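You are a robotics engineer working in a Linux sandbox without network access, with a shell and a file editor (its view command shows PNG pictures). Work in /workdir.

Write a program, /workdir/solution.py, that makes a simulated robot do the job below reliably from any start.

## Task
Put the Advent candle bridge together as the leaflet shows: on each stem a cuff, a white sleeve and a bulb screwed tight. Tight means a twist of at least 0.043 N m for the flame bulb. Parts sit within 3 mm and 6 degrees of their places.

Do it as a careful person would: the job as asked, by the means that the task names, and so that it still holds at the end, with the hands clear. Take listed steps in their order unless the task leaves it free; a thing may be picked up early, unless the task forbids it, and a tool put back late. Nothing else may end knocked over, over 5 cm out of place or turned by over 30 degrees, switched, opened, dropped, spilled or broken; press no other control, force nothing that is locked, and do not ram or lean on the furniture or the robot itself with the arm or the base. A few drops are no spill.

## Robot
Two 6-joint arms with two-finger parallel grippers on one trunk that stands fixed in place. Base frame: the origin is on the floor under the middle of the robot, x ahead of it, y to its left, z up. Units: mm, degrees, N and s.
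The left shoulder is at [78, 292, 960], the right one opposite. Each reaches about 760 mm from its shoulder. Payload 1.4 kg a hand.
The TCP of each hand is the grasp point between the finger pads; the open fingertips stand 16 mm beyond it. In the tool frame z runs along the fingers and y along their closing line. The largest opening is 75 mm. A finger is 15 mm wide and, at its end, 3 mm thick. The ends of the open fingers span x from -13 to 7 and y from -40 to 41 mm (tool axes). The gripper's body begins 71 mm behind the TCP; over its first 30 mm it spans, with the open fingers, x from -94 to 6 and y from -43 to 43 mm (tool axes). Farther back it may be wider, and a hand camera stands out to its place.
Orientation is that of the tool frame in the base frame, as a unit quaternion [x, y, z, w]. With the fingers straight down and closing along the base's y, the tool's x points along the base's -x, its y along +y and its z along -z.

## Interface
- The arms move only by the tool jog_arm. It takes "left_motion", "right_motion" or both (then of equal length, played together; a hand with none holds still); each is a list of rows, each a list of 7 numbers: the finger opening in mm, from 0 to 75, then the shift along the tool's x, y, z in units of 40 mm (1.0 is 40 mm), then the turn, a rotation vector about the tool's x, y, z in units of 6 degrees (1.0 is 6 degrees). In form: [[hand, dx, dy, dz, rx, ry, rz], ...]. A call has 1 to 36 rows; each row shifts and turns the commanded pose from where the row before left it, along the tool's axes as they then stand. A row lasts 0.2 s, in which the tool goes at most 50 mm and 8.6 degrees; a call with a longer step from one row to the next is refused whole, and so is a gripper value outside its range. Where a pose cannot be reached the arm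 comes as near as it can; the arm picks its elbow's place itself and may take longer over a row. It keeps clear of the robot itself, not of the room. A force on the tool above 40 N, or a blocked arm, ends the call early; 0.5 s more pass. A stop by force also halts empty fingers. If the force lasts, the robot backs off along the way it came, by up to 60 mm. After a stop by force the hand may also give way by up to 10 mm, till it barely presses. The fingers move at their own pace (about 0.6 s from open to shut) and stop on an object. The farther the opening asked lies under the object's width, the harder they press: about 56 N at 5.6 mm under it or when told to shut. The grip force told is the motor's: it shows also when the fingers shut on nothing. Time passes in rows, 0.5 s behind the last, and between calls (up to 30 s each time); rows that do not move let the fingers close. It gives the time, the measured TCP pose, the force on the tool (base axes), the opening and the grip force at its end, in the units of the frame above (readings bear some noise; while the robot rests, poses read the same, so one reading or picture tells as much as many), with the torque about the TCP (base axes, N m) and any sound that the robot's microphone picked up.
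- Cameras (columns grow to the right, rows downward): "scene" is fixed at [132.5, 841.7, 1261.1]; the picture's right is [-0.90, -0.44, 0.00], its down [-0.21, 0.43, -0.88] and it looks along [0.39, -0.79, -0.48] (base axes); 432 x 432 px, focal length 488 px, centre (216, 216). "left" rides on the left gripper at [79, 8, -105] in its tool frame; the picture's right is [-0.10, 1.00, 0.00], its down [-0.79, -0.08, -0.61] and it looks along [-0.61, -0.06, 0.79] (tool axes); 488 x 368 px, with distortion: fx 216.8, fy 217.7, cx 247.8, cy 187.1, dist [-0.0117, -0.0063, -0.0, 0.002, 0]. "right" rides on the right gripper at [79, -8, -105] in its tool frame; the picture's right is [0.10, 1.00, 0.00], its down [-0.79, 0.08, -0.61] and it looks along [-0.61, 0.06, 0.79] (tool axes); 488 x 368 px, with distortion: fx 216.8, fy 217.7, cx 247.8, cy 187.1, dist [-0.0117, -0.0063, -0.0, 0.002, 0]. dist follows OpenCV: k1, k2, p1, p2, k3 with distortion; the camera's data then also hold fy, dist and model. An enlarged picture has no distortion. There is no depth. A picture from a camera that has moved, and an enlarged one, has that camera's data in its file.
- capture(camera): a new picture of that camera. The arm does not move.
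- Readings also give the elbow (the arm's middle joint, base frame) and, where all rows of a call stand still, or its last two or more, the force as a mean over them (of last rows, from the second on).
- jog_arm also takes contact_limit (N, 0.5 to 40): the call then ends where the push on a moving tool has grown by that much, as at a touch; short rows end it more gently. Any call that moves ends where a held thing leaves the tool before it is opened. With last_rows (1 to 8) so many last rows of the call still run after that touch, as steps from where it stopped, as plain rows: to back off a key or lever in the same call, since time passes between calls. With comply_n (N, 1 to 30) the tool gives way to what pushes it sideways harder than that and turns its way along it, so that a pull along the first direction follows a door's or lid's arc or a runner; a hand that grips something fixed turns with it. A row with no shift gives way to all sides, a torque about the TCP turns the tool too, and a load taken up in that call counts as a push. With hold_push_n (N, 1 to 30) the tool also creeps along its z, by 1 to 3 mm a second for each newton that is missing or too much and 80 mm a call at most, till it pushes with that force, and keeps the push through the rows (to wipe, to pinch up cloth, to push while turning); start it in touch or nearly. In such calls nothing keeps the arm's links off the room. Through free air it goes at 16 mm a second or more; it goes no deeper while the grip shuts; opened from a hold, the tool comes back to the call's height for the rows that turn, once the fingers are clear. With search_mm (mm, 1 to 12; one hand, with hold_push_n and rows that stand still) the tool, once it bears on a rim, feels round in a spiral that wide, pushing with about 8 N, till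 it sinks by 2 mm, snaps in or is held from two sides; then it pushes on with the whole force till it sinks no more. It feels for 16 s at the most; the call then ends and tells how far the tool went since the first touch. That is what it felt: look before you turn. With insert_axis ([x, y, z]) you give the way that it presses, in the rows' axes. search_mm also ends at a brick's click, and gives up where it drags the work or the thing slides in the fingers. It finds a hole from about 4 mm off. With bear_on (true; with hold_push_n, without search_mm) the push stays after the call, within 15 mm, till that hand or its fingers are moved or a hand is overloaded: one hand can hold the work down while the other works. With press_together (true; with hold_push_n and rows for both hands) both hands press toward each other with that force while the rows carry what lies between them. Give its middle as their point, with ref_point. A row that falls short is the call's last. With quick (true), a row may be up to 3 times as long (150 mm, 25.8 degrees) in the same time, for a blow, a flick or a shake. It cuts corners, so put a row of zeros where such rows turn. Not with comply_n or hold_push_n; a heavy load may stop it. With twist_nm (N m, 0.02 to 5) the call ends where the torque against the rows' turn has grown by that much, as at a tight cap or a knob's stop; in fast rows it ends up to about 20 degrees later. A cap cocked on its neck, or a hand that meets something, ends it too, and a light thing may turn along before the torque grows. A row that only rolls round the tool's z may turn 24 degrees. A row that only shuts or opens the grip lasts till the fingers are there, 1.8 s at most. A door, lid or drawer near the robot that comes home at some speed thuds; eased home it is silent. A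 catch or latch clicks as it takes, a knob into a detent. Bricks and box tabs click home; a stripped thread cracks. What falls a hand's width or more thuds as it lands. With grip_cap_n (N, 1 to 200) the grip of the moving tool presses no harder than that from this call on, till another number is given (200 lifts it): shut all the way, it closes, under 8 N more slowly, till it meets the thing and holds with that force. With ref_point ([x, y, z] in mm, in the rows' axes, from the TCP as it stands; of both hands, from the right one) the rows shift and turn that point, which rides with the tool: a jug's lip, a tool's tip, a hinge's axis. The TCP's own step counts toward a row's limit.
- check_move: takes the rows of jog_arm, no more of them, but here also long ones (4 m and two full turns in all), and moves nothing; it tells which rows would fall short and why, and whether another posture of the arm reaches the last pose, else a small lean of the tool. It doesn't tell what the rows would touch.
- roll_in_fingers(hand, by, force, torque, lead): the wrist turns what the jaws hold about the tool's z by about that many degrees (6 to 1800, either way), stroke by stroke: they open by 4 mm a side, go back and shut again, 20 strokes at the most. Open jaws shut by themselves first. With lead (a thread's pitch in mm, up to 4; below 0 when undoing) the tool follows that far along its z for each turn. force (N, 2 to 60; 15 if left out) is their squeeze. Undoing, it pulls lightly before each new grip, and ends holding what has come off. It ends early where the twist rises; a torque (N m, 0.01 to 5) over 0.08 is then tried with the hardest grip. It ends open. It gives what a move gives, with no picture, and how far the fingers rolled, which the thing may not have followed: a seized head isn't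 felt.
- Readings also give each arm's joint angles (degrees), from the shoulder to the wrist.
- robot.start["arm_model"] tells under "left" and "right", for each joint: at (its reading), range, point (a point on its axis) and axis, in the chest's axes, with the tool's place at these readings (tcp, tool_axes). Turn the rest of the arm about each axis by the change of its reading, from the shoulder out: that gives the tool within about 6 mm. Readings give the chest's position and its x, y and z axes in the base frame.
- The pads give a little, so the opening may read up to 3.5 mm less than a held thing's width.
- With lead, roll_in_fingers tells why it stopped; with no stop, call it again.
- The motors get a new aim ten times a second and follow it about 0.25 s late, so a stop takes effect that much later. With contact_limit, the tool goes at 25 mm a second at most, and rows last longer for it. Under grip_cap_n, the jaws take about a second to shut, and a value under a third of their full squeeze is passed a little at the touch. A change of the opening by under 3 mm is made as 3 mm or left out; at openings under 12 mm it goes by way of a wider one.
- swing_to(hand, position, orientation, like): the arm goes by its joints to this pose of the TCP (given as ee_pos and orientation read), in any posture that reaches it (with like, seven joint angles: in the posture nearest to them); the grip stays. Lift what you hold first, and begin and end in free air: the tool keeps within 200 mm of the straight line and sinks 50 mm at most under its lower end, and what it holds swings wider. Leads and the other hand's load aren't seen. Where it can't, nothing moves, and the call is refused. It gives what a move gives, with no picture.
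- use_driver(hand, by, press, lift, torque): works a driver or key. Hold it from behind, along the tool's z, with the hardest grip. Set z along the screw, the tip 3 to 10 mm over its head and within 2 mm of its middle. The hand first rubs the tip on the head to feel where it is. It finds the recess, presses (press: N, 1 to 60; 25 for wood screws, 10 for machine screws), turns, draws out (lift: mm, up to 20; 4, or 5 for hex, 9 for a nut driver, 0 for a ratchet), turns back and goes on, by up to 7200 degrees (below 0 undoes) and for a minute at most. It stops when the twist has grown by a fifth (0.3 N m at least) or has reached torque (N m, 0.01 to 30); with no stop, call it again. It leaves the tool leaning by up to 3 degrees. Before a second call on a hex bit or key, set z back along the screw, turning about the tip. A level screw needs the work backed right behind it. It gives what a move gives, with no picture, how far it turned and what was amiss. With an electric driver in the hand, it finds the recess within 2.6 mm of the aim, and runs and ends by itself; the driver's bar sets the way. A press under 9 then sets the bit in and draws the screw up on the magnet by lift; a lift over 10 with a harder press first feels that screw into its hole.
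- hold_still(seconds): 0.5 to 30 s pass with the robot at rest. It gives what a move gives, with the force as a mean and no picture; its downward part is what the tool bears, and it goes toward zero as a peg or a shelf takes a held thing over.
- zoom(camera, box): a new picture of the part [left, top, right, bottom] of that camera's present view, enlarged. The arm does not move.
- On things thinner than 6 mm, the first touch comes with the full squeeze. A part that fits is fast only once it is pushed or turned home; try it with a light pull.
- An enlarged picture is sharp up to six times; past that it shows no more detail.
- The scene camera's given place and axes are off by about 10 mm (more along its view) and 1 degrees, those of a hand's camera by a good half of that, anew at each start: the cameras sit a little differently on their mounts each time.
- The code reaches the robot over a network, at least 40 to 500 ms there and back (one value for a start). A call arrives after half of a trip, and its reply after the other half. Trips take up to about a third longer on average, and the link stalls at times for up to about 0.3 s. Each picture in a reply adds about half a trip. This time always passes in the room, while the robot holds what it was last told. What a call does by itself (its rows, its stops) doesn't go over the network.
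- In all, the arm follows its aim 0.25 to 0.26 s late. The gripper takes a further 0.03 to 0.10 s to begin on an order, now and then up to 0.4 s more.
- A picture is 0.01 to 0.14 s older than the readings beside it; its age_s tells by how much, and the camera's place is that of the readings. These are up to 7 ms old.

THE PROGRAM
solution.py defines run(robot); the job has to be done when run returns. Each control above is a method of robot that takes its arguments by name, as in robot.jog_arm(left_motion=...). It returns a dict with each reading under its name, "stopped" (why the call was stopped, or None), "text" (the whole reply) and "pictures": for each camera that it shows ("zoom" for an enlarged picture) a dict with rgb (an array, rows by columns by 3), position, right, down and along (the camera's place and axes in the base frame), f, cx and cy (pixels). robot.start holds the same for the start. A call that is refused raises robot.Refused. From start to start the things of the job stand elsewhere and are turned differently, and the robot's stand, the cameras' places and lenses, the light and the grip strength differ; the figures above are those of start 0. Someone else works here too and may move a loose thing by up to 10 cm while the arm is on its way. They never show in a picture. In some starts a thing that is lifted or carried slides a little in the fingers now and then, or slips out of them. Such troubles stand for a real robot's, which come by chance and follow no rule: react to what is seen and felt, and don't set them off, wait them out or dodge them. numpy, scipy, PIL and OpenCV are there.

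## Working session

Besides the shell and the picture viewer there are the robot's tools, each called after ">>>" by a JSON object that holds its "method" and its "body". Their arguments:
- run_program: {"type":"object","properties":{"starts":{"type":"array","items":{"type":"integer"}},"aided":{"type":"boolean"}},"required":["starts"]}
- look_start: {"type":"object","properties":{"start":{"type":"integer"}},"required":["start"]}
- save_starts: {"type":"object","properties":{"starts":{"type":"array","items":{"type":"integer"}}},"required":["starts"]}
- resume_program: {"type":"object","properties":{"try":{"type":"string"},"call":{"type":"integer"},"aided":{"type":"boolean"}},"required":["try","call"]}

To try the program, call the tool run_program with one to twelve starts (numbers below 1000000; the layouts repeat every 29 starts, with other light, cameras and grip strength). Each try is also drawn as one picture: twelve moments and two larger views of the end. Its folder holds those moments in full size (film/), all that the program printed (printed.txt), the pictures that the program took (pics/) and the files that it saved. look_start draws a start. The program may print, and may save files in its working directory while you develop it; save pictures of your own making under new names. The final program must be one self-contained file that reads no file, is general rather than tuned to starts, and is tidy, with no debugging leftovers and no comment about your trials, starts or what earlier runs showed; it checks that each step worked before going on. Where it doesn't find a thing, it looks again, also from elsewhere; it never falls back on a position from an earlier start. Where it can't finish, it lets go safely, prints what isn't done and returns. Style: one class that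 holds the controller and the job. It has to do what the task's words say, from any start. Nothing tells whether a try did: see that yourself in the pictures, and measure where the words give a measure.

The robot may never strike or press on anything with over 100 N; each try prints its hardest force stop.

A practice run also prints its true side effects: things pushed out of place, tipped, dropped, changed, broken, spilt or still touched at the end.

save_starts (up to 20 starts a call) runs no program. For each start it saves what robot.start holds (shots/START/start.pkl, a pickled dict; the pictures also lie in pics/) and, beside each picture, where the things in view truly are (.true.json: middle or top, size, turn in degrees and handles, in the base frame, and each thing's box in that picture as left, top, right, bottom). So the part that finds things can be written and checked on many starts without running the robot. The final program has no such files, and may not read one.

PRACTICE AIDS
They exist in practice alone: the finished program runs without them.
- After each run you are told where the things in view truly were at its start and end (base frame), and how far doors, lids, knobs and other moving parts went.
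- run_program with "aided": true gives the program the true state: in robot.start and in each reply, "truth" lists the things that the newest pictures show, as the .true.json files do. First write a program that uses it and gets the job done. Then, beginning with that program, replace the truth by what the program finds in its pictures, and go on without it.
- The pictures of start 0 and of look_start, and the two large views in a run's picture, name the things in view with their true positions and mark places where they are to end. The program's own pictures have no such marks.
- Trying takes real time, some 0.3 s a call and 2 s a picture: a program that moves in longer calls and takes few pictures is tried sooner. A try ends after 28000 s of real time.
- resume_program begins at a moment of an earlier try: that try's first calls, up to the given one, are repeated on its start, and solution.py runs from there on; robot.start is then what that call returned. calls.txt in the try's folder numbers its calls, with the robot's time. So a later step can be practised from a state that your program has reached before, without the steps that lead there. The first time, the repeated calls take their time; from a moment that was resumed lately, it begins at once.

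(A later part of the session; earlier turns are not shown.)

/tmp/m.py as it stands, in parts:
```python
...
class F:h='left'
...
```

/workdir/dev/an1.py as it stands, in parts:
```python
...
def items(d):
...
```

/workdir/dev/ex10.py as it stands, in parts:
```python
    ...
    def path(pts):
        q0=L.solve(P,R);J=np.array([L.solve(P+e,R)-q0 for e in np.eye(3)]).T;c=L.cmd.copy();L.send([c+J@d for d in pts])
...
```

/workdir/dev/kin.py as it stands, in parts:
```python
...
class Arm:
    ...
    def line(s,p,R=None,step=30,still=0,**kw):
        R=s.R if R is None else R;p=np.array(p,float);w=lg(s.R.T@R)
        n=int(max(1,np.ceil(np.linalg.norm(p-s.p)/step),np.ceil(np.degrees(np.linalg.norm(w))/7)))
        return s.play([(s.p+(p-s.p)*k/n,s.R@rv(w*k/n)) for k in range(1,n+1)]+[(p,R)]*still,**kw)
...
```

>>> {"method": "run_program", "body": {"starts": [0,1,4,7,8,11,12,18,19,22,24,26], "aided": true}}

```text
start 0: the program ran to its end; ended at 119 s after 65 calls; force stops 0; side effects: none; picture: runs/019_start0/film.png
truly, at the start (base frame, mm): stepped candle base middle [470.0, 3.0, 817.0], turned 171.0 degrees; candle cuff middle [430.0, 439.0, 755.0], turned 78.0 degrees; candle sleeve middle [623.0, 431.0, 775.0], turned 33.0 degrees; candle cuff middle [560.0, 360.0, 755.0], turned 99.0 degrees; candle sleeve middle [407.0, 284.0, 783.0], turned -78.0 degrees; candle cuff middle [329.0, 262.0, 754.0], turned 114.0 degrees; candle sleeve middle [452.0, 322.0, 783.0], turned -46.0 degrees; candle cuff middle [543.0, -184.0, 755.0], turned -106.0 degrees; candle sleeve middle [329.0, -376.0, 775.0], turned -4.0 degrees; candle cuff middle [553.0, -379.0, 753.0], turned 7.0 degrees; candle sleeve middle [622.0, -249.0, 783.0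], turned 76.0 degrees; flame bulb middle [509.0, 478.0, 748.0], turned 80.0 degrees; flame bulb middle [579.0, 240.0, 747.0], turned 93.0 degrees; flame bulb middle [306.0, 312.0, 748.0], turned -129.0 degrees; flame bulb middle [601.0, -145.0, 747.0], turned 126.0 degrees; flame bulb middle [415.0, -272.0, 755.0], turned 8.0 degrees
truly, at the end (base frame, mm): stepped candle base middle [470.0, 3.0, 817.0], turned 171.0 degrees; candle cuff middle [430.0, 439.0, 755.0], turned 78.0 degrees; candle sleeve middle [623.0, 431.0, 775.0], turned 33.0 degrees; candle cuff middle [560.0, 360.0, 755.0], turned 99.0 degrees; candle sleeve middle [407.0, 284.0, 783.0], turned -78.0 degrees; candle cuff middle [329.0, 262.0, 754.0], turned 114.0 degrees; candle sleeve middle [452.0, 322.0, 783.0], turned -46.0 degrees; candle cuff middle [543.0, -184.0, 755.0], turned -106.0 degrees; candle sleeve middle [329.0, -376.0, 775.0], turned -4.0 degrees; candle cuff middle [553.0, -379.0, 753.0], turned 7.0 degrees; candle sleeve middle [622.0, -249.0, 783.0], turned 76.0 degrees; flame bulb middle [509.0, 478.0, 748.0], turned 80.0 degrees; flame bulb middle [579.0, 240.0, 747.0], turned 93.0 degrees; flame bulb middle [306.0, 312.0, 748.0], turned -129.0 degrees; flame bulb middle [601.0, -145.0, 747.0], turned 126.0 degrees; flame bulb middle [415.0, -272.0, 755.0], turned 8.0 degrees
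4965 5031

start 1: the program ran to its end; ended at 135 s after 65 calls; force stops 0; side effects: none; picture: runs/019_start1/film.png
truly, at the start (base frame, mm): stepped candle base middle [554.0, 59.0, 817.0], turned -89.0 degrees; candle cuff middle [668.0, 354.0, 752.0], turned -125.0 degrees; candle sleeve middle [428.0, 444.0, 783.0], turned 164.0 degrees; candle cuff middle [457.0, 386.0, 755.0], turned -124.0 degrees; candle sleeve middle [469.0, 456.0, 783.0], turned 77.0 degrees; candle cuff middle [367.0, 275.0, 752.0], turned 61.0 degrees; candle sleeve middle [620.0, 261.0, 783.0], turned 37.0 degrees; candle cuff middle [598.0, -168.0, 752.0], turned 172.0 degrees; candle sleeve middle [448.0, -162.0, 783.0], turned 64.0 degrees; candle cuff middle [398.0, -362.0, 753.0], turned 99.0 degrees; candle sleeve middle [419.0, -266.0, 783.0], turned 99.0 degrees; flame bulb middle [359.0, 385.0, 747.0], turned -36.0 degrees; flame bulb middle [550.0, 474.0, 747.0], turned -80.0 degrees; flame bulb middle [568.0, 368.0, 755.0], turned -79.0 degrees; flame bulb middle [609.0, -382.0, 755.0], turned -73.0 degrees; flame bulb middle [391.0, -181.0, 747.0], turned -8.0 degrees
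truly, at the end (base frame, mm): stepped candle base middle [554.0, 59.0, 817.0], turned -89.0 degrees; candle cuff middle [668.0, 354.0, 752.0], turned -125.0 degrees; candle sleeve middle [428.0, 444.0, 783.0], turned 164.0 degrees; candle cuff middle [457.0, 386.0, 755.0], turned -124.0 degrees; candle sleeve middle [469.0, 456.0, 783.0], turned 77.0 degrees; candle cuff middle [367.0, 275.0, 752.0], turned 61.0 degrees; candle sleeve middle [620.0, 261.0, 783.0], turned 37.0 degrees; candle cuff middle [598.0, -168.0, 752.0], turned 172.0 degrees; candle sleeve middle [448.0, -162.0, 783.0], turned 64.0 degrees; candle cuff middle [398.0, -362.0, 753.0], turned 99.0 degrees; candle sleeve middle [419.0, -266.0, 783.0], turned 99.0 degrees; flame bulb middle [359.0, 385.0, 747.0], turned -36.0 degrees; flame bulb middle [550.0, 474.0, 747.0], turned -80.0 degrees; flame bulb middle [568.0, 368.0, 755.0], turned -79.0 degrees; flame bulb middle [609.0, -382.0, 755.0], turned -73.0 degrees; flame bulb middle [391.0, -181.0, 747.0], turned -8.0 degrees
4965 5038

start 4: the program ran to its end; ended at 128 s after 65 calls; force stops 0; side effects: none; picture: runs/019_start4/film.png
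truly, at the start (base frame, mm): stepped candle base middle [476.0, 66.0, 817.0], turned 131.0 degrees; candle cuff middle [415.0, 441.0, 755.0], turned 13.0 degrees; candle sleeve middle [583.0, 272.0, 783.0], turned -42.0 degrees; candle cuff middle [351.0, 435.0, 755.0], turned 96.0 degrees; candle sleeve middle [341.0, 296.0, 783.0], turned 131.0 degrees; candle cuff middle [405.0, 291.0, 755.0], turned -59.0 degrees; candle sleeve middle [639.0, 350.0, 766.0], turned 24.0 degrees; candle cuff middle [622.0, -315.0, 753.0], turned 73.0 degrees; candle sleeve middle [620.0, -171.0, 783.0], turned 55.0 degrees; candle cuff middle [427.0, -143.0, 755.0], turned -177.0 degrees; candle sleeve middle [433.0, -272.0, 783.0], turned -147.0 degrees; flame bulb middle [361.0, 344.0, 755.0], turned -115.0 degrees; flame bulb middle [633.0, 457.0, 747.0], turned -124.0 degrees; flame bulb middle [474.0, 488.0, 750.0], turned 133.0 degrees; flame bulb middle [414.0, -357.0, 747.0], turned -73.0 degrees; flame bulb middle [453.0, -329.0, 755.0], turned -160.0 degrees
truly, at the end (base frame, mm): stepped candle base middle [476.0, 66.0, 817.0], turned 131.0 degrees; candle cuff middle [415.0, 441.0, 755.0], turned 13.0 degrees; candle sleeve middle [583.0, 272.0, 783.0], turned -42.0 degrees; candle cuff middle [351.0, 435.0, 755.0], turned 96.0 degrees; candle sleeve middle [341.0, 296.0, 783.0], turned 131.0 degrees; candle cuff middle [405.0, 291.0, 755.0], turned -59.0 degrees; candle sleeve middle [639.0, 350.0, 766.0], turned 24.0 degrees; candle cuff middle [622.0, -315.0, 753.0], turned 73.0 degrees; candle sleeve middle [620.0, -171.0, 783.0], turned 55.0 degrees; candle cuff middle [427.0, -143.0, 755.0], turned -177.0 degrees; candle sleeve middle [433.0, -272.0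, 783.0], turned -147.0 degrees; flame bulb middle [361.0, 344.0, 755.0], turned -115.0 degrees; flame bulb middle [633.0, 457.0, 747.0], turned -124.0 degrees; flame bulb middle [474.0, 488.0, 750.0], turned 133.0 degrees; flame bulb middle [414.0, -357.0, 747.0], turned -73.0 degrees; flame bulb middle [453.0, -329.0, 755.0], turned -160.0 degrees
4996 5069

start 7: the program ran to its end; ended at 143 s after 65 calls; force stops 0; side effects: none; picture: runs/019_start7/film.png
truly, at the start (base frame, mm): stepped candle base middle [481.0, -255.0, 817.0], turned 23.0 degrees; candle cuff middle [398.0, 118.0, 755.0], turned 97.0 degrees; candle sleeve middle [294.0, 47.0, 751.0], turned -89.0 degrees; candle cuff middle [510.0, 227.0, 752.0], turned 8.0 degrees; candle sleeve middle [348.0, 116.0, 783.0], turned -62.0 degrees; candle cuff middle [388.0, -8.0, 752.0], turned -112.0 degrees; candle sleeve middle [598.0, 128.0, 783.0], turned 87.0 degrees; candle cuff middle [539.0, -604.0, 755.0], turned -39.0 degrees; candle sleeve middle [473.0, -410.0, 783.0], turned -178.0 degrees; candle cuff middle [318.0, -486.0, 752.0], turned 83.0 degrees; candle sleeve middle [555.0, -402.0, 783.0], turned -9.0 degrees; flame bulb middle [575.0, 208.0, 756.0], turned -59.0 degrees; flame bulb middle [636.0, 87.0, 747.0], turned 34.0 degrees; flame bulb middle [330.0, 173.0, 755.0], turned 155.0 degrees; flame bulb middle [304.0, -424.0, 748.0], turned 166.0 degrees; flame bulb middle [530.0, -491.0, 755.0], turned 40.0 degrees
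truly, at the end (base frame, mm): stepped candle base middle [481.0, -255.0, 817.0], turned 23.0 degrees; candle cuff middle [398.0, 118.0, 755.0], turned 97.0 degrees; candle sleeve middle [294.0, 47.0, 751.0], turned -89.0 degrees; candle cuff middle [510.0, 227.0, 752.0], turned 8.0 degrees; candle sleeve middle [348.0, 116.0, 783.0], turned -62.0 degrees; candle cuff middle [388.0, -8.0, 752.0], turned -112.0 degrees; candle sleeve middle [598.0, 128.0, 783.0], turned 87.0 degrees; candle cuff middle [539.0, -604.0, 755.0], turned -39.0 degrees; candle sleeve middle [473.0, -410.0, 783.0], turned -178.0 degrees; candle cuff middle [318.0, -486.0, 752.0], turned 83.0 degrees; candle sleeve middle [555.0, -402.0, 783.0], turned -9.0 degrees; flame bulb middle [575.0, 208.0, 756.0], turned -59.0 degrees; flame bulb middle [636.0, 87.0, 747.0], turned 34.0 degrees; flame bulb middle [330.0, 173.0, 755.0], turned 155.0 degrees; flame bulb middle [304.0, -424.0, 748.0], turned 166.0 degrees; flame bulb middle [530.0, -491.0, 755.0], turned 40.0 degrees
4965 5042

start 8: the program ran to its end; ended at 129 s after 65 calls; force stops 0; side effects: none; picture: runs/019_start8/film.png
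truly, at the start (base frame, mm): stepped candle base middle [470.0, -262.0, 817.0], turned -151.0 degrees; candle cuff middle [410.0, 159.0, 755.0], turned -50.0 degrees; candle sleeve middle [508.0, 213.0, 783.0], turned 85.0 degrees; candle cuff middle [588.0, 10.0, 752.0], turned 105.0 degrees; candle sleeve middle [654.0, 70.0, 751.0], turned -87.0 degrees; candle cuff middle [344.0, 76.0, 755.0], turned -83.0 degrees; candle sleeve middle [451.0, 256.0, 751.0], turned 1.0 degrees; candle cuff middle [396.0, -473.0, 755.0], turned 59.0 degrees; candle sleeve middle [566.0, -593.0, 783.0], turned -111.0 degrees; candle cuff middle [339.0, -600.0, 755.0], turned 50.0 degrees; candle sleeve middle [544.0, -430.0, 783.0], turned -105.0 degrees; flame bulb middle [529.0, -8.0, 748.0], turned -119.0 degrees; flame bulb middle [635.0, 106.0, 748.0], turned -51.0 degrees; flame bulb middle [558.0, 218.0, 755.0], turned 155.0 degrees; flame bulb middle [478.0, -612.0, 755.0], turned -90.0 degrees; flame bulb middle [304.0, -454.0, 748.0], turned -149.0 degrees
truly, at the end (base frame, mm): stepped candle base middle [470.0, -262.0, 817.0], turned -151.0 degrees; candle cuff middle [410.0, 159.0, 755.0], turned -50.0 degrees; candle sleeve middle [508.0, 213.0, 783.0], turned 85.0 degrees; candle cuff middle [588.0, 10.0, 752.0], turned 105.0 degrees; candle sleeve middle [654.0, 70.0, 751.0], turned -87.0 degrees; candle cuff middle [344.0, 76.0, 755.0], turned -83.0 degrees; candle sleeve middle [451.0, 256.0, 751.0], turned 1.0 degrees; candle cuff middle [396.0, -473.0, 755.0], turned 59.0 degrees; candle sleeve middle [566.0, -593.0, 783.0], turned -111.0 degrees; candle cuff middle [339.0, -600.0, 755.0], turned 50.0 degrees; candle sleeve middle [544.0, -430.0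, 783.0], turned -105.0 degrees; flame bulb middle [529.0, -8.0, 748.0], turned -119.0 degrees; flame bulb middle [635.0, 106.0, 748.0], turned -51.0 degrees; flame bulb middle [558.0, 218.0, 755.0], turned 155.0 degrees; flame bulb middle [478.0, -612.0, 755.0], turned -90.0 degrees; flame bulb middle [304.0, -454.0, 748.0], turned -149.0 degrees
4996 5071

start 11: the program ran to its end; ended at 117 s after 65 calls; force stops 0; side effects: none; picture: runs/019_start11/film.png
truly, at the start (base frame, mm): stepped candle base middle [447.0, 125.0, 817.0], turned -38.0 degrees; candle cuff middle [289.0, 529.0, 747.0], turned 19.0 degrees; candle sleeve middle [413.0, 428.0, 783.0], turned 18.0 degrees; candle cuff middle [267.0, 361.0, 751.0], turned -152.0 degrees; candle sleeve middle [482.0, 390.0, 783.0], turned 27.0 degrees; candle cuff middle [330.0, 319.0, 755.0], turned -86.0 degrees; candle sleeve middle [553.0, 400.0, 783.0], turned -67.0 degrees; candle cuff middle [536.0, -266.0, 755.0], turned -91.0 degrees; candle sleeve middle [468.0, -322.0, 783.0], turned -66.0 degrees; candle cuff middle [278.0, -310.0, 755.0], turned 104.0 degrees; candle sleeve middle [572.0, -140.0, 751.0], turned 108.0 degrees; flame bulb middle [381.0, 364.0, 755.0], turned 10.0 degrees; flame bulb middle [566.0, 505.0, 747.0], turned -159.0 degrees; flame bulb middle [351.0, 438.0, 755.0], turned 36.0 degrees; flame bulb middle [367.0, -101.0, 747.0], turned -106.0 degrees; flame bulb middle [541.0, -119.0, 748.0], turned -29.0 degrees
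truly, at the end (base frame, mm): stepped candle base middle [447.0, 125.0, 817.0], turned -38.0 degrees; candle cuff middle [289.0, 529.0, 747.0], turned 19.0 degrees; candle sleeve middle [413.0, 428.0, 783.0], turned 18.0 degrees; candle cuff middle [267.0, 361.0, 751.0], turned -152.0 degrees; candle sleeve middle [482.0, 390.0, 783.0], turned 27.0 degrees; candle cuff middle [330.0, 319.0, 755.0], turned -86.0 degrees; candle sleeve middle [553.0, 400.0, 783.0], turned -67.0 degrees; candle cuff middle [536.0, -266.0, 755.0], turned -91.0 degrees; candle sleeve middle [468.0, -322.0, 783.0], turned -66.0 degrees; candle sleeve middle [572.0, -140.0, 751.0], turned 108.0 degrees; flame bulb middle [381.0, 364.0, 755.0], turned 10.0 degrees; flame bulb middle [566.0, 505.0, 747.0], turned -159.0 degrees; flame bulb middle [351.0, 438.0, 755.0], turned 36.0 degrees; flame bulb middle [367.0, -101.0, 747.0], turned -106.0 degrees; flame bulb middle [541.0, -119.0, 748.0], turned -29.0 degrees; first candle board middle [420.0, 394.0, 752.0], turned -86.0 degrees
4996 5065

start 12: the program ran to its end; ended at 124 s after 65 calls; force stops 0; side effects: none; picture: runs/019_start12/film.png
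truly, at the start (base frame, mm): stepped candle base middle [485.0, 36.0, 817.0], turned 8.0 degrees; candle cuff middle [452.0, 306.0, 755.0], turned 167.0 degrees; candle sleeve middle [387.0, 502.0, 783.0], turned -94.0 degrees; candle cuff middle [611.0, 439.0, 753.0], turned 23.0 degrees; candle sleeve middle [420.0, 428.0, 783.0], turned -18.0 degrees; candle cuff middle [340.0, 295.0, 755.0], turned -33.0 degrees; candle sleeve middle [505.0, 550.0, 751.0], turned -180.0 degrees; candle cuff middle [437.0, -153.0, 755.0], turned -64.0 degrees; candle sleeve middle [531.0, -146.0, 783.0], turned -151.0 degrees; candle cuff middle [317.0, -171.0, 747.0], turned 78.0 degrees; candle sleeve middle [511.0, -99.0, 783.0], turned -116.0 degrees; flame bulb middle [514.0, 374.0, 755.0], turned 88.0 degrees; flame bulb middle [625.0, 500.0, 748.0], turned 57.0 degrees; flame bulb middle [621.0, 361.0, 751.0], turned -88.0 degrees; flame bulb middle [406.0, -279.0, 755.0], turned 127.0 degrees; flame bulb middle [564.0, -264.0, 755.0], turned 1.0 degrees
truly, at the end (base frame, mm): stepped candle base middle [485.0, 36.0, 817.0], turned 8.0 degrees; candle cuff middle [452.0, 306.0, 755.0], turned 167.0 degrees; candle sleeve middle [387.0, 502.0, 783.0], turned -94.0 degrees; candle sleeve middle [420.0, 428.0, 783.0], turned -18.0 degrees; candle cuff middle [340.0, 295.0, 755.0], turned -33.0 degrees; candle sleeve middle [505.0, 550.0, 751.0], turned -180.0 degrees; candle cuff middle [437.0, -153.0, 755.0], turned -64.0 degrees; candle sleeve middle [531.0, -146.0, 783.0], turned -151.0 degrees; candle cuff middle [317.0, -171.0, 747.0], turned 78.0 degrees; candle sleeve middle [511.0, -99.0, 783.0], turned -116.0 degrees; flame bulb middle [514.0, 374.0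, 755.0], turned 88.0 degrees; flame bulb middle [621.0, 361.0, 751.0], turned -88.0 degrees; flame bulb middle [406.0, -279.0, 755.0], turned 127.0 degrees; flame bulb middle [564.0, -264.0, 755.0], turned 1.0 degrees; first candle board middle [466.0, 398.0, 752.0], turned -90.0 degrees
4979 5050

start 18: the program ran to its end; ended at 124 s after 65 calls; force stops 0; side effects: none; picture: runs/019_start18/film.png
truly, at the start (base frame, mm): stepped candle base middle [527.0, 71.0, 817.0], turned 39.0 degrees; candle cuff middle [426.0, 389.0, 755.0], turned 55.0 degrees; candle sleeve middle [367.0, 409.0, 775.0], turned 180.0 degrees; candle cuff middle [570.0, 365.0, 755.0], turned 124.0 degrees; candle sleeve middle [585.0, 448.0, 783.0], turned 49.0 degrees; candle cuff middle [533.0, 476.0, 752.0], turned 1.0 degrees; candle sleeve middle [670.0, 476.0, 775.0], turned 126.0 degrees; candle cuff middle [486.0, -173.0, 755.0], turned 12.0 degrees; candle sleeve middle [672.0, -323.0, 775.0], turned 40.0 degrees; candle cuff middle [373.0, -372.0, 753.0], turned 49.0 degrees; candle sleeve middle [560.0, -312.0, 783.0], turned 95.0 degrees; flame bulb middle [498.0, 236.0, 748.0], turned -96.0 degrees; flame bulb middle [723.0, 318.0, 748.0], turned -34.0 degrees; flame bulb middle [686.0, 288.0, 749.0], turned -79.0 degrees; flame bulb middle [545.0, -398.0, 750.0], turned -163.0 degrees; flame bulb middle [499.0, -353.0, 755.0], turned -163.0 degrees
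truly, at the end (base frame, mm): stepped candle base middle [527.0, 71.0, 817.0], turned 39.0 degrees; candle cuff middle [426.0, 389.0, 755.0], turned 55.0 degrees; candle sleeve middle [367.0, 409.0, 775.0], turned 180.0 degrees; candle cuff middle [570.0, 365.0, 755.0], turned 124.0 degrees; candle sleeve middle [585.0, 448.0, 783.0], turned 49.0 degrees; candle cuff middle [533.0, 476.0, 752.0], turned 1.0 degrees; candle sleeve middle [670.0, 476.0, 775.0], turned 126.0 degrees; candle cuff middle [486.0, -173.0, 755.0], turned 12.0 degrees; candle sleeve middle [672.0, -323.0, 775.0], turned 40.0 degrees; candle cuff middle [373.0, -372.0, 753.0], turned 49.0 degrees; candle sleeve middle [560.0, -312.0, 783.0], turned 95.0 degrees; flame bulb middle [498.0, 236.0, 748.0], turned -96.0 degrees; flame bulb middle [723.0, 318.0, 748.0], turned -34.0 degrees; flame bulb middle [686.0, 288.0, 749.0], turned -79.0 degrees; flame bulb middle [545.0, -398.0, 750.0], turned -163.0 degrees; flame bulb middle [499.0, -353.0, 755.0], turned -163.0 degrees
4965 5035

start 19: the program ran to its end; ended at 121 s after 65 calls; force stops 0; side effects: none; picture: runs/019_start19/film.png
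truly, at the start (base frame, mm): stepped candle base middle [528.0, 82.0, 817.0], turned -67.0 degrees; candle cuff middle [405.0, 454.0, 755.0], turned 101.0 degrees; candle sleeve middle [501.0, 420.0, 783.0], turned -118.0 degrees; candle cuff middle [340.0, 299.0, 752.0], turned 152.0 degrees; candle sleeve middle [572.0, 257.0, 751.0], turned 2.0 degrees; candle cuff middle [614.0, 427.0, 752.0], turned -105.0 degrees; candle sleeve middle [536.0, 255.0, 751.0], turned -179.0 degrees; candle cuff middle [326.0, -298.0, 755.0], turned 67.0 degrees; candle sleeve middle [626.0, -246.0, 751.0], turned 85.0 degrees; candle cuff middle [435.0, -316.0, 755.0], turned 177.0 degrees; candle sleeve middle [542.0, -297.0, 783.0], turned -56.0 degrees; flame bulb middle [342.0, 484.0, 755.0], turned -168.0 degrees; flame bulb middle [528.0, 501.0, 755.0], turned -19.0 degrees; flame bulb middle [475.0, 286.0, 747.0], turned -53.0 degrees; flame bulb middle [322.0, -105.0, 755.0], turned 51.0 degrees; flame bulb middle [477.0, -142.0, 755.0], turned -178.0 degrees
truly, at the end (base frame, mm): stepped candle base middle [528.0, 82.0, 817.0], turned -67.0 degrees; candle cuff middle [405.0, 454.0, 755.0], turned 101.0 degrees; candle sleeve middle [501.0, 420.0, 783.0], turned -118.0 degrees; candle cuff middle [340.0, 299.0, 752.0], turned 152.0 degrees; candle sleeve middle [572.0, 257.0, 751.0], turned 2.0 degrees; candle cuff middle [614.0, 427.0, 752.0], turned -105.0 degrees; candle sleeve middle [536.0, 255.0, 751.0], turned -179.0 degrees; candle cuff middle [326.0, -298.0, 755.0], turned 67.0 degrees; candle sleeve middle [626.0, -246.0, 751.0], turned 85.0 degrees; candle cuff middle [435.0, -316.0, 755.0], turned 177.0 degrees; candle sleeve middle [542.0,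 -297.0, 783.0], turned -56.0 degrees; flame bulb middle [342.0, 484.0, 755.0], turned -168.0 degrees; flame bulb middle [528.0, 501.0, 755.0], turned -19.0 degrees; flame bulb middle [475.0, 286.0, 747.0], turned -53.0 degrees; flame bulb middle [322.0, -105.0, 755.0], turned 51.0 degrees; flame bulb middle [477.0, -142.0, 755.0], turned -178.0 degrees
4994 5065

start 22: the program ran to its end; ended at 126 s after 65 calls; force stops 0; side effects: none; picture: runs/019_start22/film.png
truly, at the start (base frame, mm): stepped candle base middle [482.0, 97.0, 817.0], turned -137.0 degrees; candle cuff middle [352.0, 447.0, 755.0], turned 76.0 degrees; candle sleeve middle [462.0, 402.0, 783.0], turned -137.0 degrees; candle cuff middle [518.0, 296.0, 752.0], turned -167.0 degrees; candle sleeve middle [499.0, 431.0, 783.0], turned -47.0 degrees; candle cuff middle [333.0, 310.0, 747.0], turned -142.0 degrees; candle sleeve middle [646.0, 515.0, 751.0], turned 114.0 degrees; candle cuff middle [330.0, -97.0, 753.0], turned 49.0 degrees; candle sleeve middle [429.0, -183.0, 783.0], turned -45.0 degrees; candle cuff middle [556.0, -292.0, 755.0], turned 148.0 degrees; candle sleeve middle [600.0, -183.0, 783.0], turned 149.0 degrees; flame bulb middle [594.0, 307.0, 748.0], turned -127.0 degrees; flame bulb middle [551.0, 407.0, 755.0], turned 97.0 degrees; flame bulb middle [393.0, 512.0, 747.0], turned 86.0 degrees; flame bulb middle [428.0, -308.0, 748.0], turned -123.0 degrees; flame bulb middle [638.0, -137.0, 748.0], turned 31.0 degrees
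truly, at the end (base frame, mm): stepped candle base middle [482.0, 97.0, 817.0], turned -137.0 degrees; candle cuff middle [352.0, 447.0, 755.0], turned 76.0 degrees; candle sleeve middle [462.0, 402.0, 783.0], turned -137.0 degrees; candle cuff middle [518.0, 296.0, 752.0], turned -167.0 degrees; candle sleeve middle [499.0, 431.0, 783.0], turned -47.0 degrees; candle cuff middle [333.0, 310.0, 747.0], turned -142.0 degrees; candle sleeve middle [646.0, 515.0, 751.0], turned 114.0 degrees; candle sleeve middle [429.0, -183.0, 783.0], turned -45.0 degrees; candle cuff middle [556.0, -292.0, 755.0], turned 148.0 degrees; candle sleeve middle [600.0, -183.0, 783.0], turned 149.0 degrees; flame bulb middle [594.0, 307.0, 748.0], turned -127.0 degrees; flame bulb middle [551.0, 407.0, 755.0], turned 97.0 degrees; flame bulb middle [393.0, 512.0, 747.0], turned 86.0 degrees; flame bulb middle [428.0, -308.0, 748.0], turned -123.0 degrees; flame bulb middle [638.0, -137.0, 748.0], turned 31.0 degrees; first candle board middle [492.0, 407.0, 752.0], turned -73.0 degrees
4979 5049

start 24: the program ran to its end; ended at 127 s after 65 calls; force stops 0; side effects: none; picture: runs/019_start24/film.png
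truly, at the start (base frame, mm): stepped candle base middle [410.0, 104.0, 817.0], turned 151.0 degrees; candle cuff middle [273.0, 467.0, 753.0], turned -94.0 degrees; candle sleeve middle [382.0, 402.0, 783.0], turned -130.0 degrees; candle cuff middle [320.0, 364.0, 755.0], turned -89.0 degrees; candle sleeve middle [550.0, 434.0, 783.0], turned -12.0 degrees; candle cuff middle [295.0, 295.0, 755.0], turned 34.0 degrees; candle sleeve middle [571.0, 302.0, 775.0], turned 26.0 degrees; candle cuff middle [352.0, -163.0, 755.0], turned -146.0 degrees; candle sleeve middle [502.0, -314.0, 783.0], turned 8.0 degrees; candle cuff middle [281.0, -296.0, 755.0], turned 21.0 degrees; candle sleeve middle [357.0, -418.0, 751.0], turned -4.0 degrees; flame bulb middle [467.0, 446.0, 755.0], turned 77.0 degrees; flame bulb middle [513.0, 497.0, 749.0], turned 166.0 degrees; flame bulb middle [418.0, 245.0, 748.0], turned -83.0 degrees; flame bulb middle [337.0, -272.0, 755.0], turned 119.0 degrees; flame bulb middle [315.0, -221.0, 755.0], turned -125.0 degrees
truly, at the end (base frame, mm): stepped candle base middle [410.0, 104.0, 817.0], turned 151.0 degrees; candle cuff middle [273.0, 467.0, 753.0], turned -94.0 degrees; candle sleeve middle [382.0, 402.0, 783.0], turned -130.0 degrees; candle cuff middle [320.0, 364.0, 755.0], turned -89.0 degrees; candle sleeve middle [550.0, 434.0, 783.0], turned -12.0 degrees; candle cuff middle [295.0, 295.0, 755.0], turned 34.0 degrees; candle sleeve middle [571.0, 302.0, 775.0], turned 26.0 degrees; candle cuff middle [352.0, -163.0, 755.0], turned -146.0 degrees; candle sleeve middle [502.0, -314.0, 783.0], turned 8.0 degrees; candle cuff middle [281.0, -296.0, 755.0], turned 21.0 degrees; candle sleeve middle [357.0, -418.0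, 751.0], turned -4.0 degrees; flame bulb middle [467.0, 446.0, 755.0], turned 77.0 degrees; flame bulb middle [513.0, 497.0, 749.0], turned 166.0 degrees; flame bulb middle [418.0, 245.0, 748.0], turned -83.0 degrees; flame bulb middle [337.0, -272.0, 755.0], turned 119.0 degrees; flame bulb middle [315.0, -221.0, 755.0], turned -125.0 degrees
4979 5051

start 26: the program ran to its end; ended at 114 s after 65 calls; force stops 0; side effects: none; picture: runs/019_start26/film.png
truly, at the start (base frame, mm): stepped candle base middle [504.0, -68.0, 817.0], turned 123.0 degrees; candle cuff middle [350.0, 338.0, 753.0], turned 137.0 degrees; candle sleeve middle [555.0, 232.0, 783.0], turned 166.0 degrees; candle cuff middle [435.0, 352.0, 755.0], turned 69.0 degrees; candle sleeve middle [489.0, 110.0, 751.0], turned 180.0 degrees; candle cuff middle [400.0, 188.0, 755.0], turned -90.0 degrees; candle sleeve middle [327.0, 147.0, 775.0], turned 23.0 degrees; candle cuff middle [610.0, -322.0, 752.0], turned 14.0 degrees; candle sleeve middle [411.0, -366.0, 783.0], turned -105.0 degrees; candle cuff middle [315.0, -471.0, 752.0], turned -151.0 degrees; candle sleeve middle [535.0, -440.0, 783.0], turned -115.0 degrees; flame bulb middle [518.0, 321.0, 755.0], turned -136.0 degrees; flame bulb middle [316.0, 268.0, 748.0], turned -14.0 degrees; flame bulb middle [552.0, -242.0, 748.0], turned 73.0 degrees; flame bulb middle [583.0, -386.0, 755.0], turned -111.0 degrees; second candle board middle [458.0, -361.0, 752.0], turned -89.0 degrees
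truly, at the end (base frame, mm): stepped candle base middle [504.0, -68.0, 817.0], turned 123.0 degrees; candle cuff middle [350.0, 338.0, 753.0], turned 137.0 degrees; candle sleeve middle [555.0, 232.0, 783.0], turned 166.0 degrees; candle cuff middle [435.0, 352.0, 755.0], turned 69.0 degrees; candle sleeve middle [489.0, 110.0, 751.0], turned 180.0 degrees; candle cuff middle [400.0, 188.0, 755.0], turned -90.0 degrees; candle sleeve middle [327.0, 147.0, 775.0], turned 23.0 degrees; candle cuff middle [610.0, -322.0, 752.0], turned 14.0 degrees; candle sleeve middle [411.0, -366.0, 783.0], turned -105.0 degrees; candle cuff middle [315.0, -471.0, 752.0], turned -151.0 degrees; candle sleeve middle [535.0, -440.0, 783.0], turned -115.0 degrees; flame bulb middle [624.0, 126.0, 748.0], turned -57.0 degrees; flame bulb middle [518.0, 321.0, 755.0], turned -136.0 degrees; flame bulb middle [316.0, 268.0, 748.0], turned -14.0 degrees; flame bulb middle [552.0, -242.0, 748.0], turned 73.0 degrees; flame bulb middle [583.0, -386.0, 755.0], turned -111.0 degrees
4979 5044
```

```bash
cd /workdir
cat > dev/show.py <<'E'
import pickle,sys,numpy as np,cv2
def grid(ims,cols,name,scale=1):
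    h=max(i.shape[0] for i in ims);w=max(i.shape[1] for i in ims);rows=(len(ims)+cols-1)//cols
    o=np.zeros((rows*h,cols*w,3),np.uint8)
    for k,i in enumerate(ims):
        if i.ndim==2:i=np.dstack([i]*3)
        o[k//cols*h:k//cols*h+i.shape[0],k%cols*w:k%cols*w+i.shape[1]]=i
    if scale!=1:o=cv2.resize(o,None,fx=scale,fy=scale,interpolation=cv2.INTER_AREA if scale<1 else cv2.INTER_CUBIC)
    cv2.imwrite(name,o[...,::-1])
def load(s): return pickle.load(open(f'/workdir/runs/019_start{s}/data.pkl','rb'))
STARTS=[0,1,4,7,8,11,12,18,19,22,24,26]
E
python3 -c "
import sys;sys.path.insert(0,'dev')
from show import *
D=load(8);grid([d['pic']['rgb'][:300] for d in D if d['tag']=='view'],4,'tmp/a.png')
grid([[d['pic']['rgb'][:300] for d in load(s) if d['tag']=='view'][3] for s in STARTS],4,'tmp/b.png')
print({k:(v if k!='rgb' else v.shape) for k,v in D[0]['pic'].items()});print({k:(v if k!='rgb' else v.shape) for k,v in D[3]['pic'].items()})
"
```

```text
{'position': array([ 242.6,  159.9, 1054.8]), 'right': array([0.3536, 0.9353, 0.0122]), 'down': array([ 0.6497, -0.255 ,  0.7161]), 'along': array([ 0.6729, -0.2453, -0.6979]), 'f': 456.9, 'cx': 250.8, 'cy': 187.4, 'age_s': 0.044, 'rgb': (372, 488, 3)}
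{'position': array([ 243.6,  159.2, 1054. ]), 'right': array([0.3498, 0.9367, 0.0131]), 'down': array([ 0.6445, -0.2508,  0.7224]), 'along': array([ 0.6799, -0.2443, -0.6914]), 'f': 216.8, 'cx': 247.8, 'cy': 187.1, 'fy': 217.7, 'dist': array([-0.0117, -0.0063, -0.    ,  0.002 ,  0.    ]), 'model': 'radial', 'age_s': 0.02, 'rgb': (368, 488, 3)}
```

View /workdir/tmp/a.png

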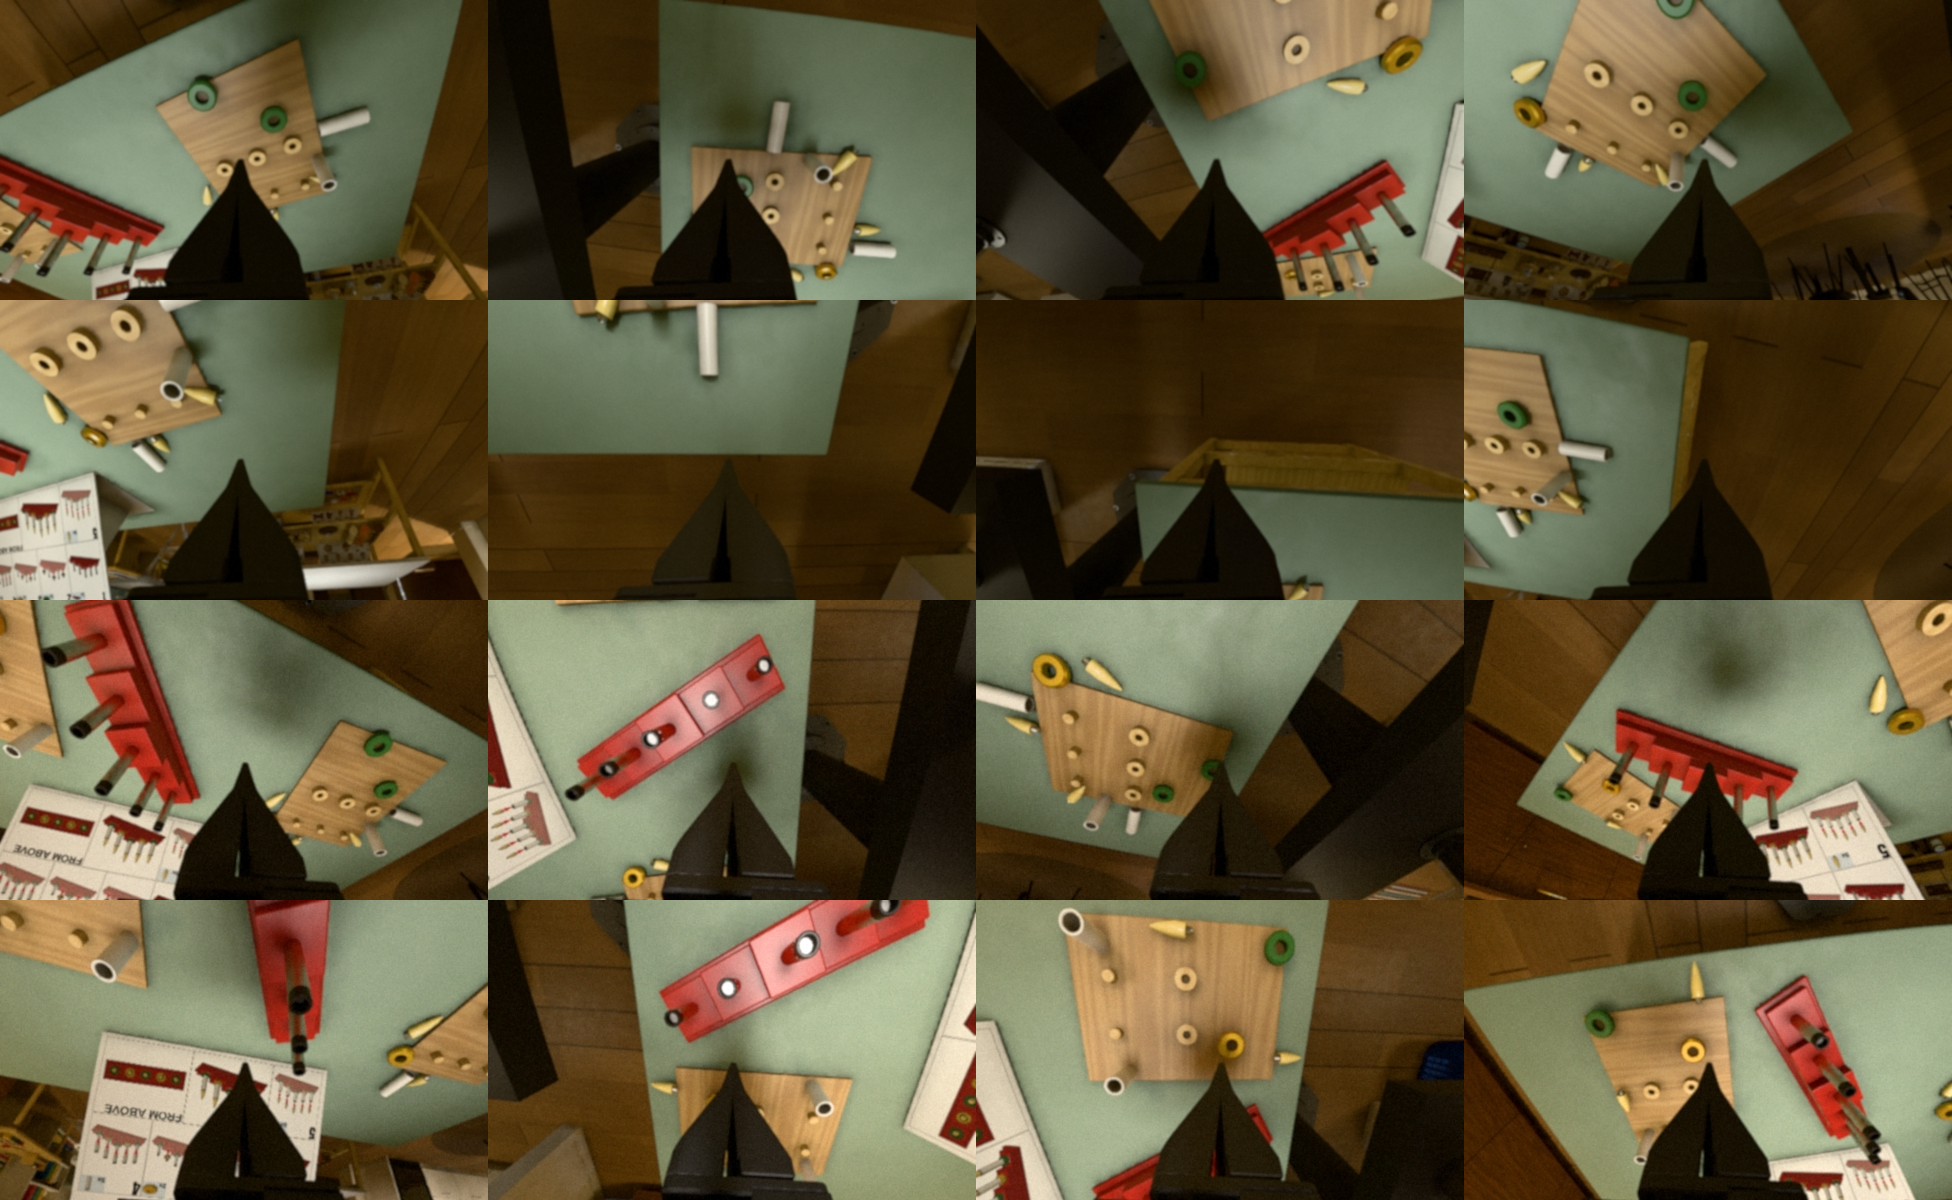

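View /workdir/tmp/b.png

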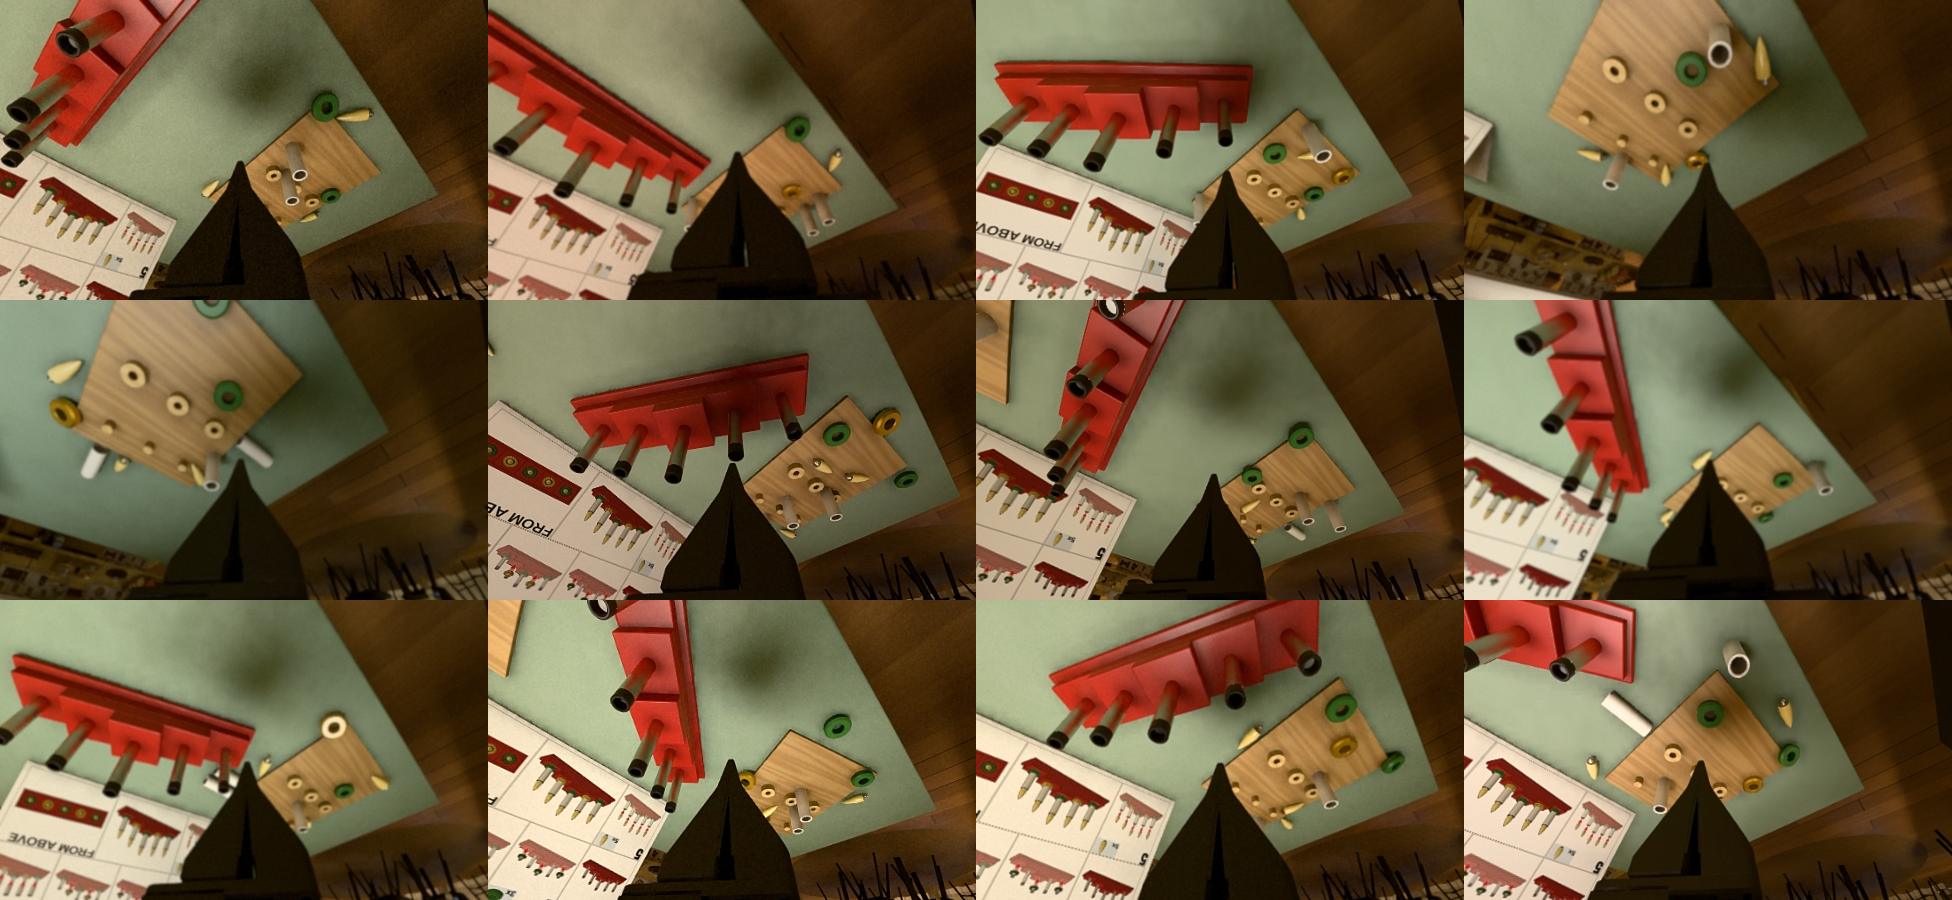

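```bash
cd /workdir; python3 -c "
import sys;sys.path.insert(0,'dev')
from show import *
ims=[];F=[]
for s in (0,8,22,11):
  D=load(s)
  for h in('left','right'):
    H=np.zeros((300,360))
    for d in D:
      if d['tag']=='view' and d['h']==h:
        a=cv2.GaussianBlur(d['pic']['rgb'].astype(np.float32),(0,0),.8)[:280]+8;m=a.max(2)>55
        u=np.log(a[...,0]/a[...,1])[m];v=np.log(a[...,2]/a[...,1])[m]
        H+=np.histogram2d(v,u,[300,360],[[-2.2,.3],[-1.2,1.8]])[0]
    im=cv2.applyColorMap((np.log1p(H)/np.log1p(H.max())*255).astype(np.uint8),cv2.COLORMAP_JET)[...,::-1].copy()
    for k in range(-2,4): cv2.line(im,(int((k*.5+1.2)*120),0),(int((k*.5+1.2)*120),300),(255,255,255) if k==0 else (90,90,90))
    for k in range(-4,1): cv2.line(im,(0,int((k*.5+2.2)*120)),(360,int((k*.5+2.2)*120)),(255,255,255) if k==0 else (90,90,90))
    ims.append(im)
grid(ims,4,'tmp/a.png')
for s in (0,8):
  F+=[d['pic']['rgb'] for d in load(s) if d['tag']=='fingers']
grid([(255*(f/255)**.6).astype(np.uint8) for f in F[:9]],3,'tmp/b.png')
"
```

```text
(no output)
```

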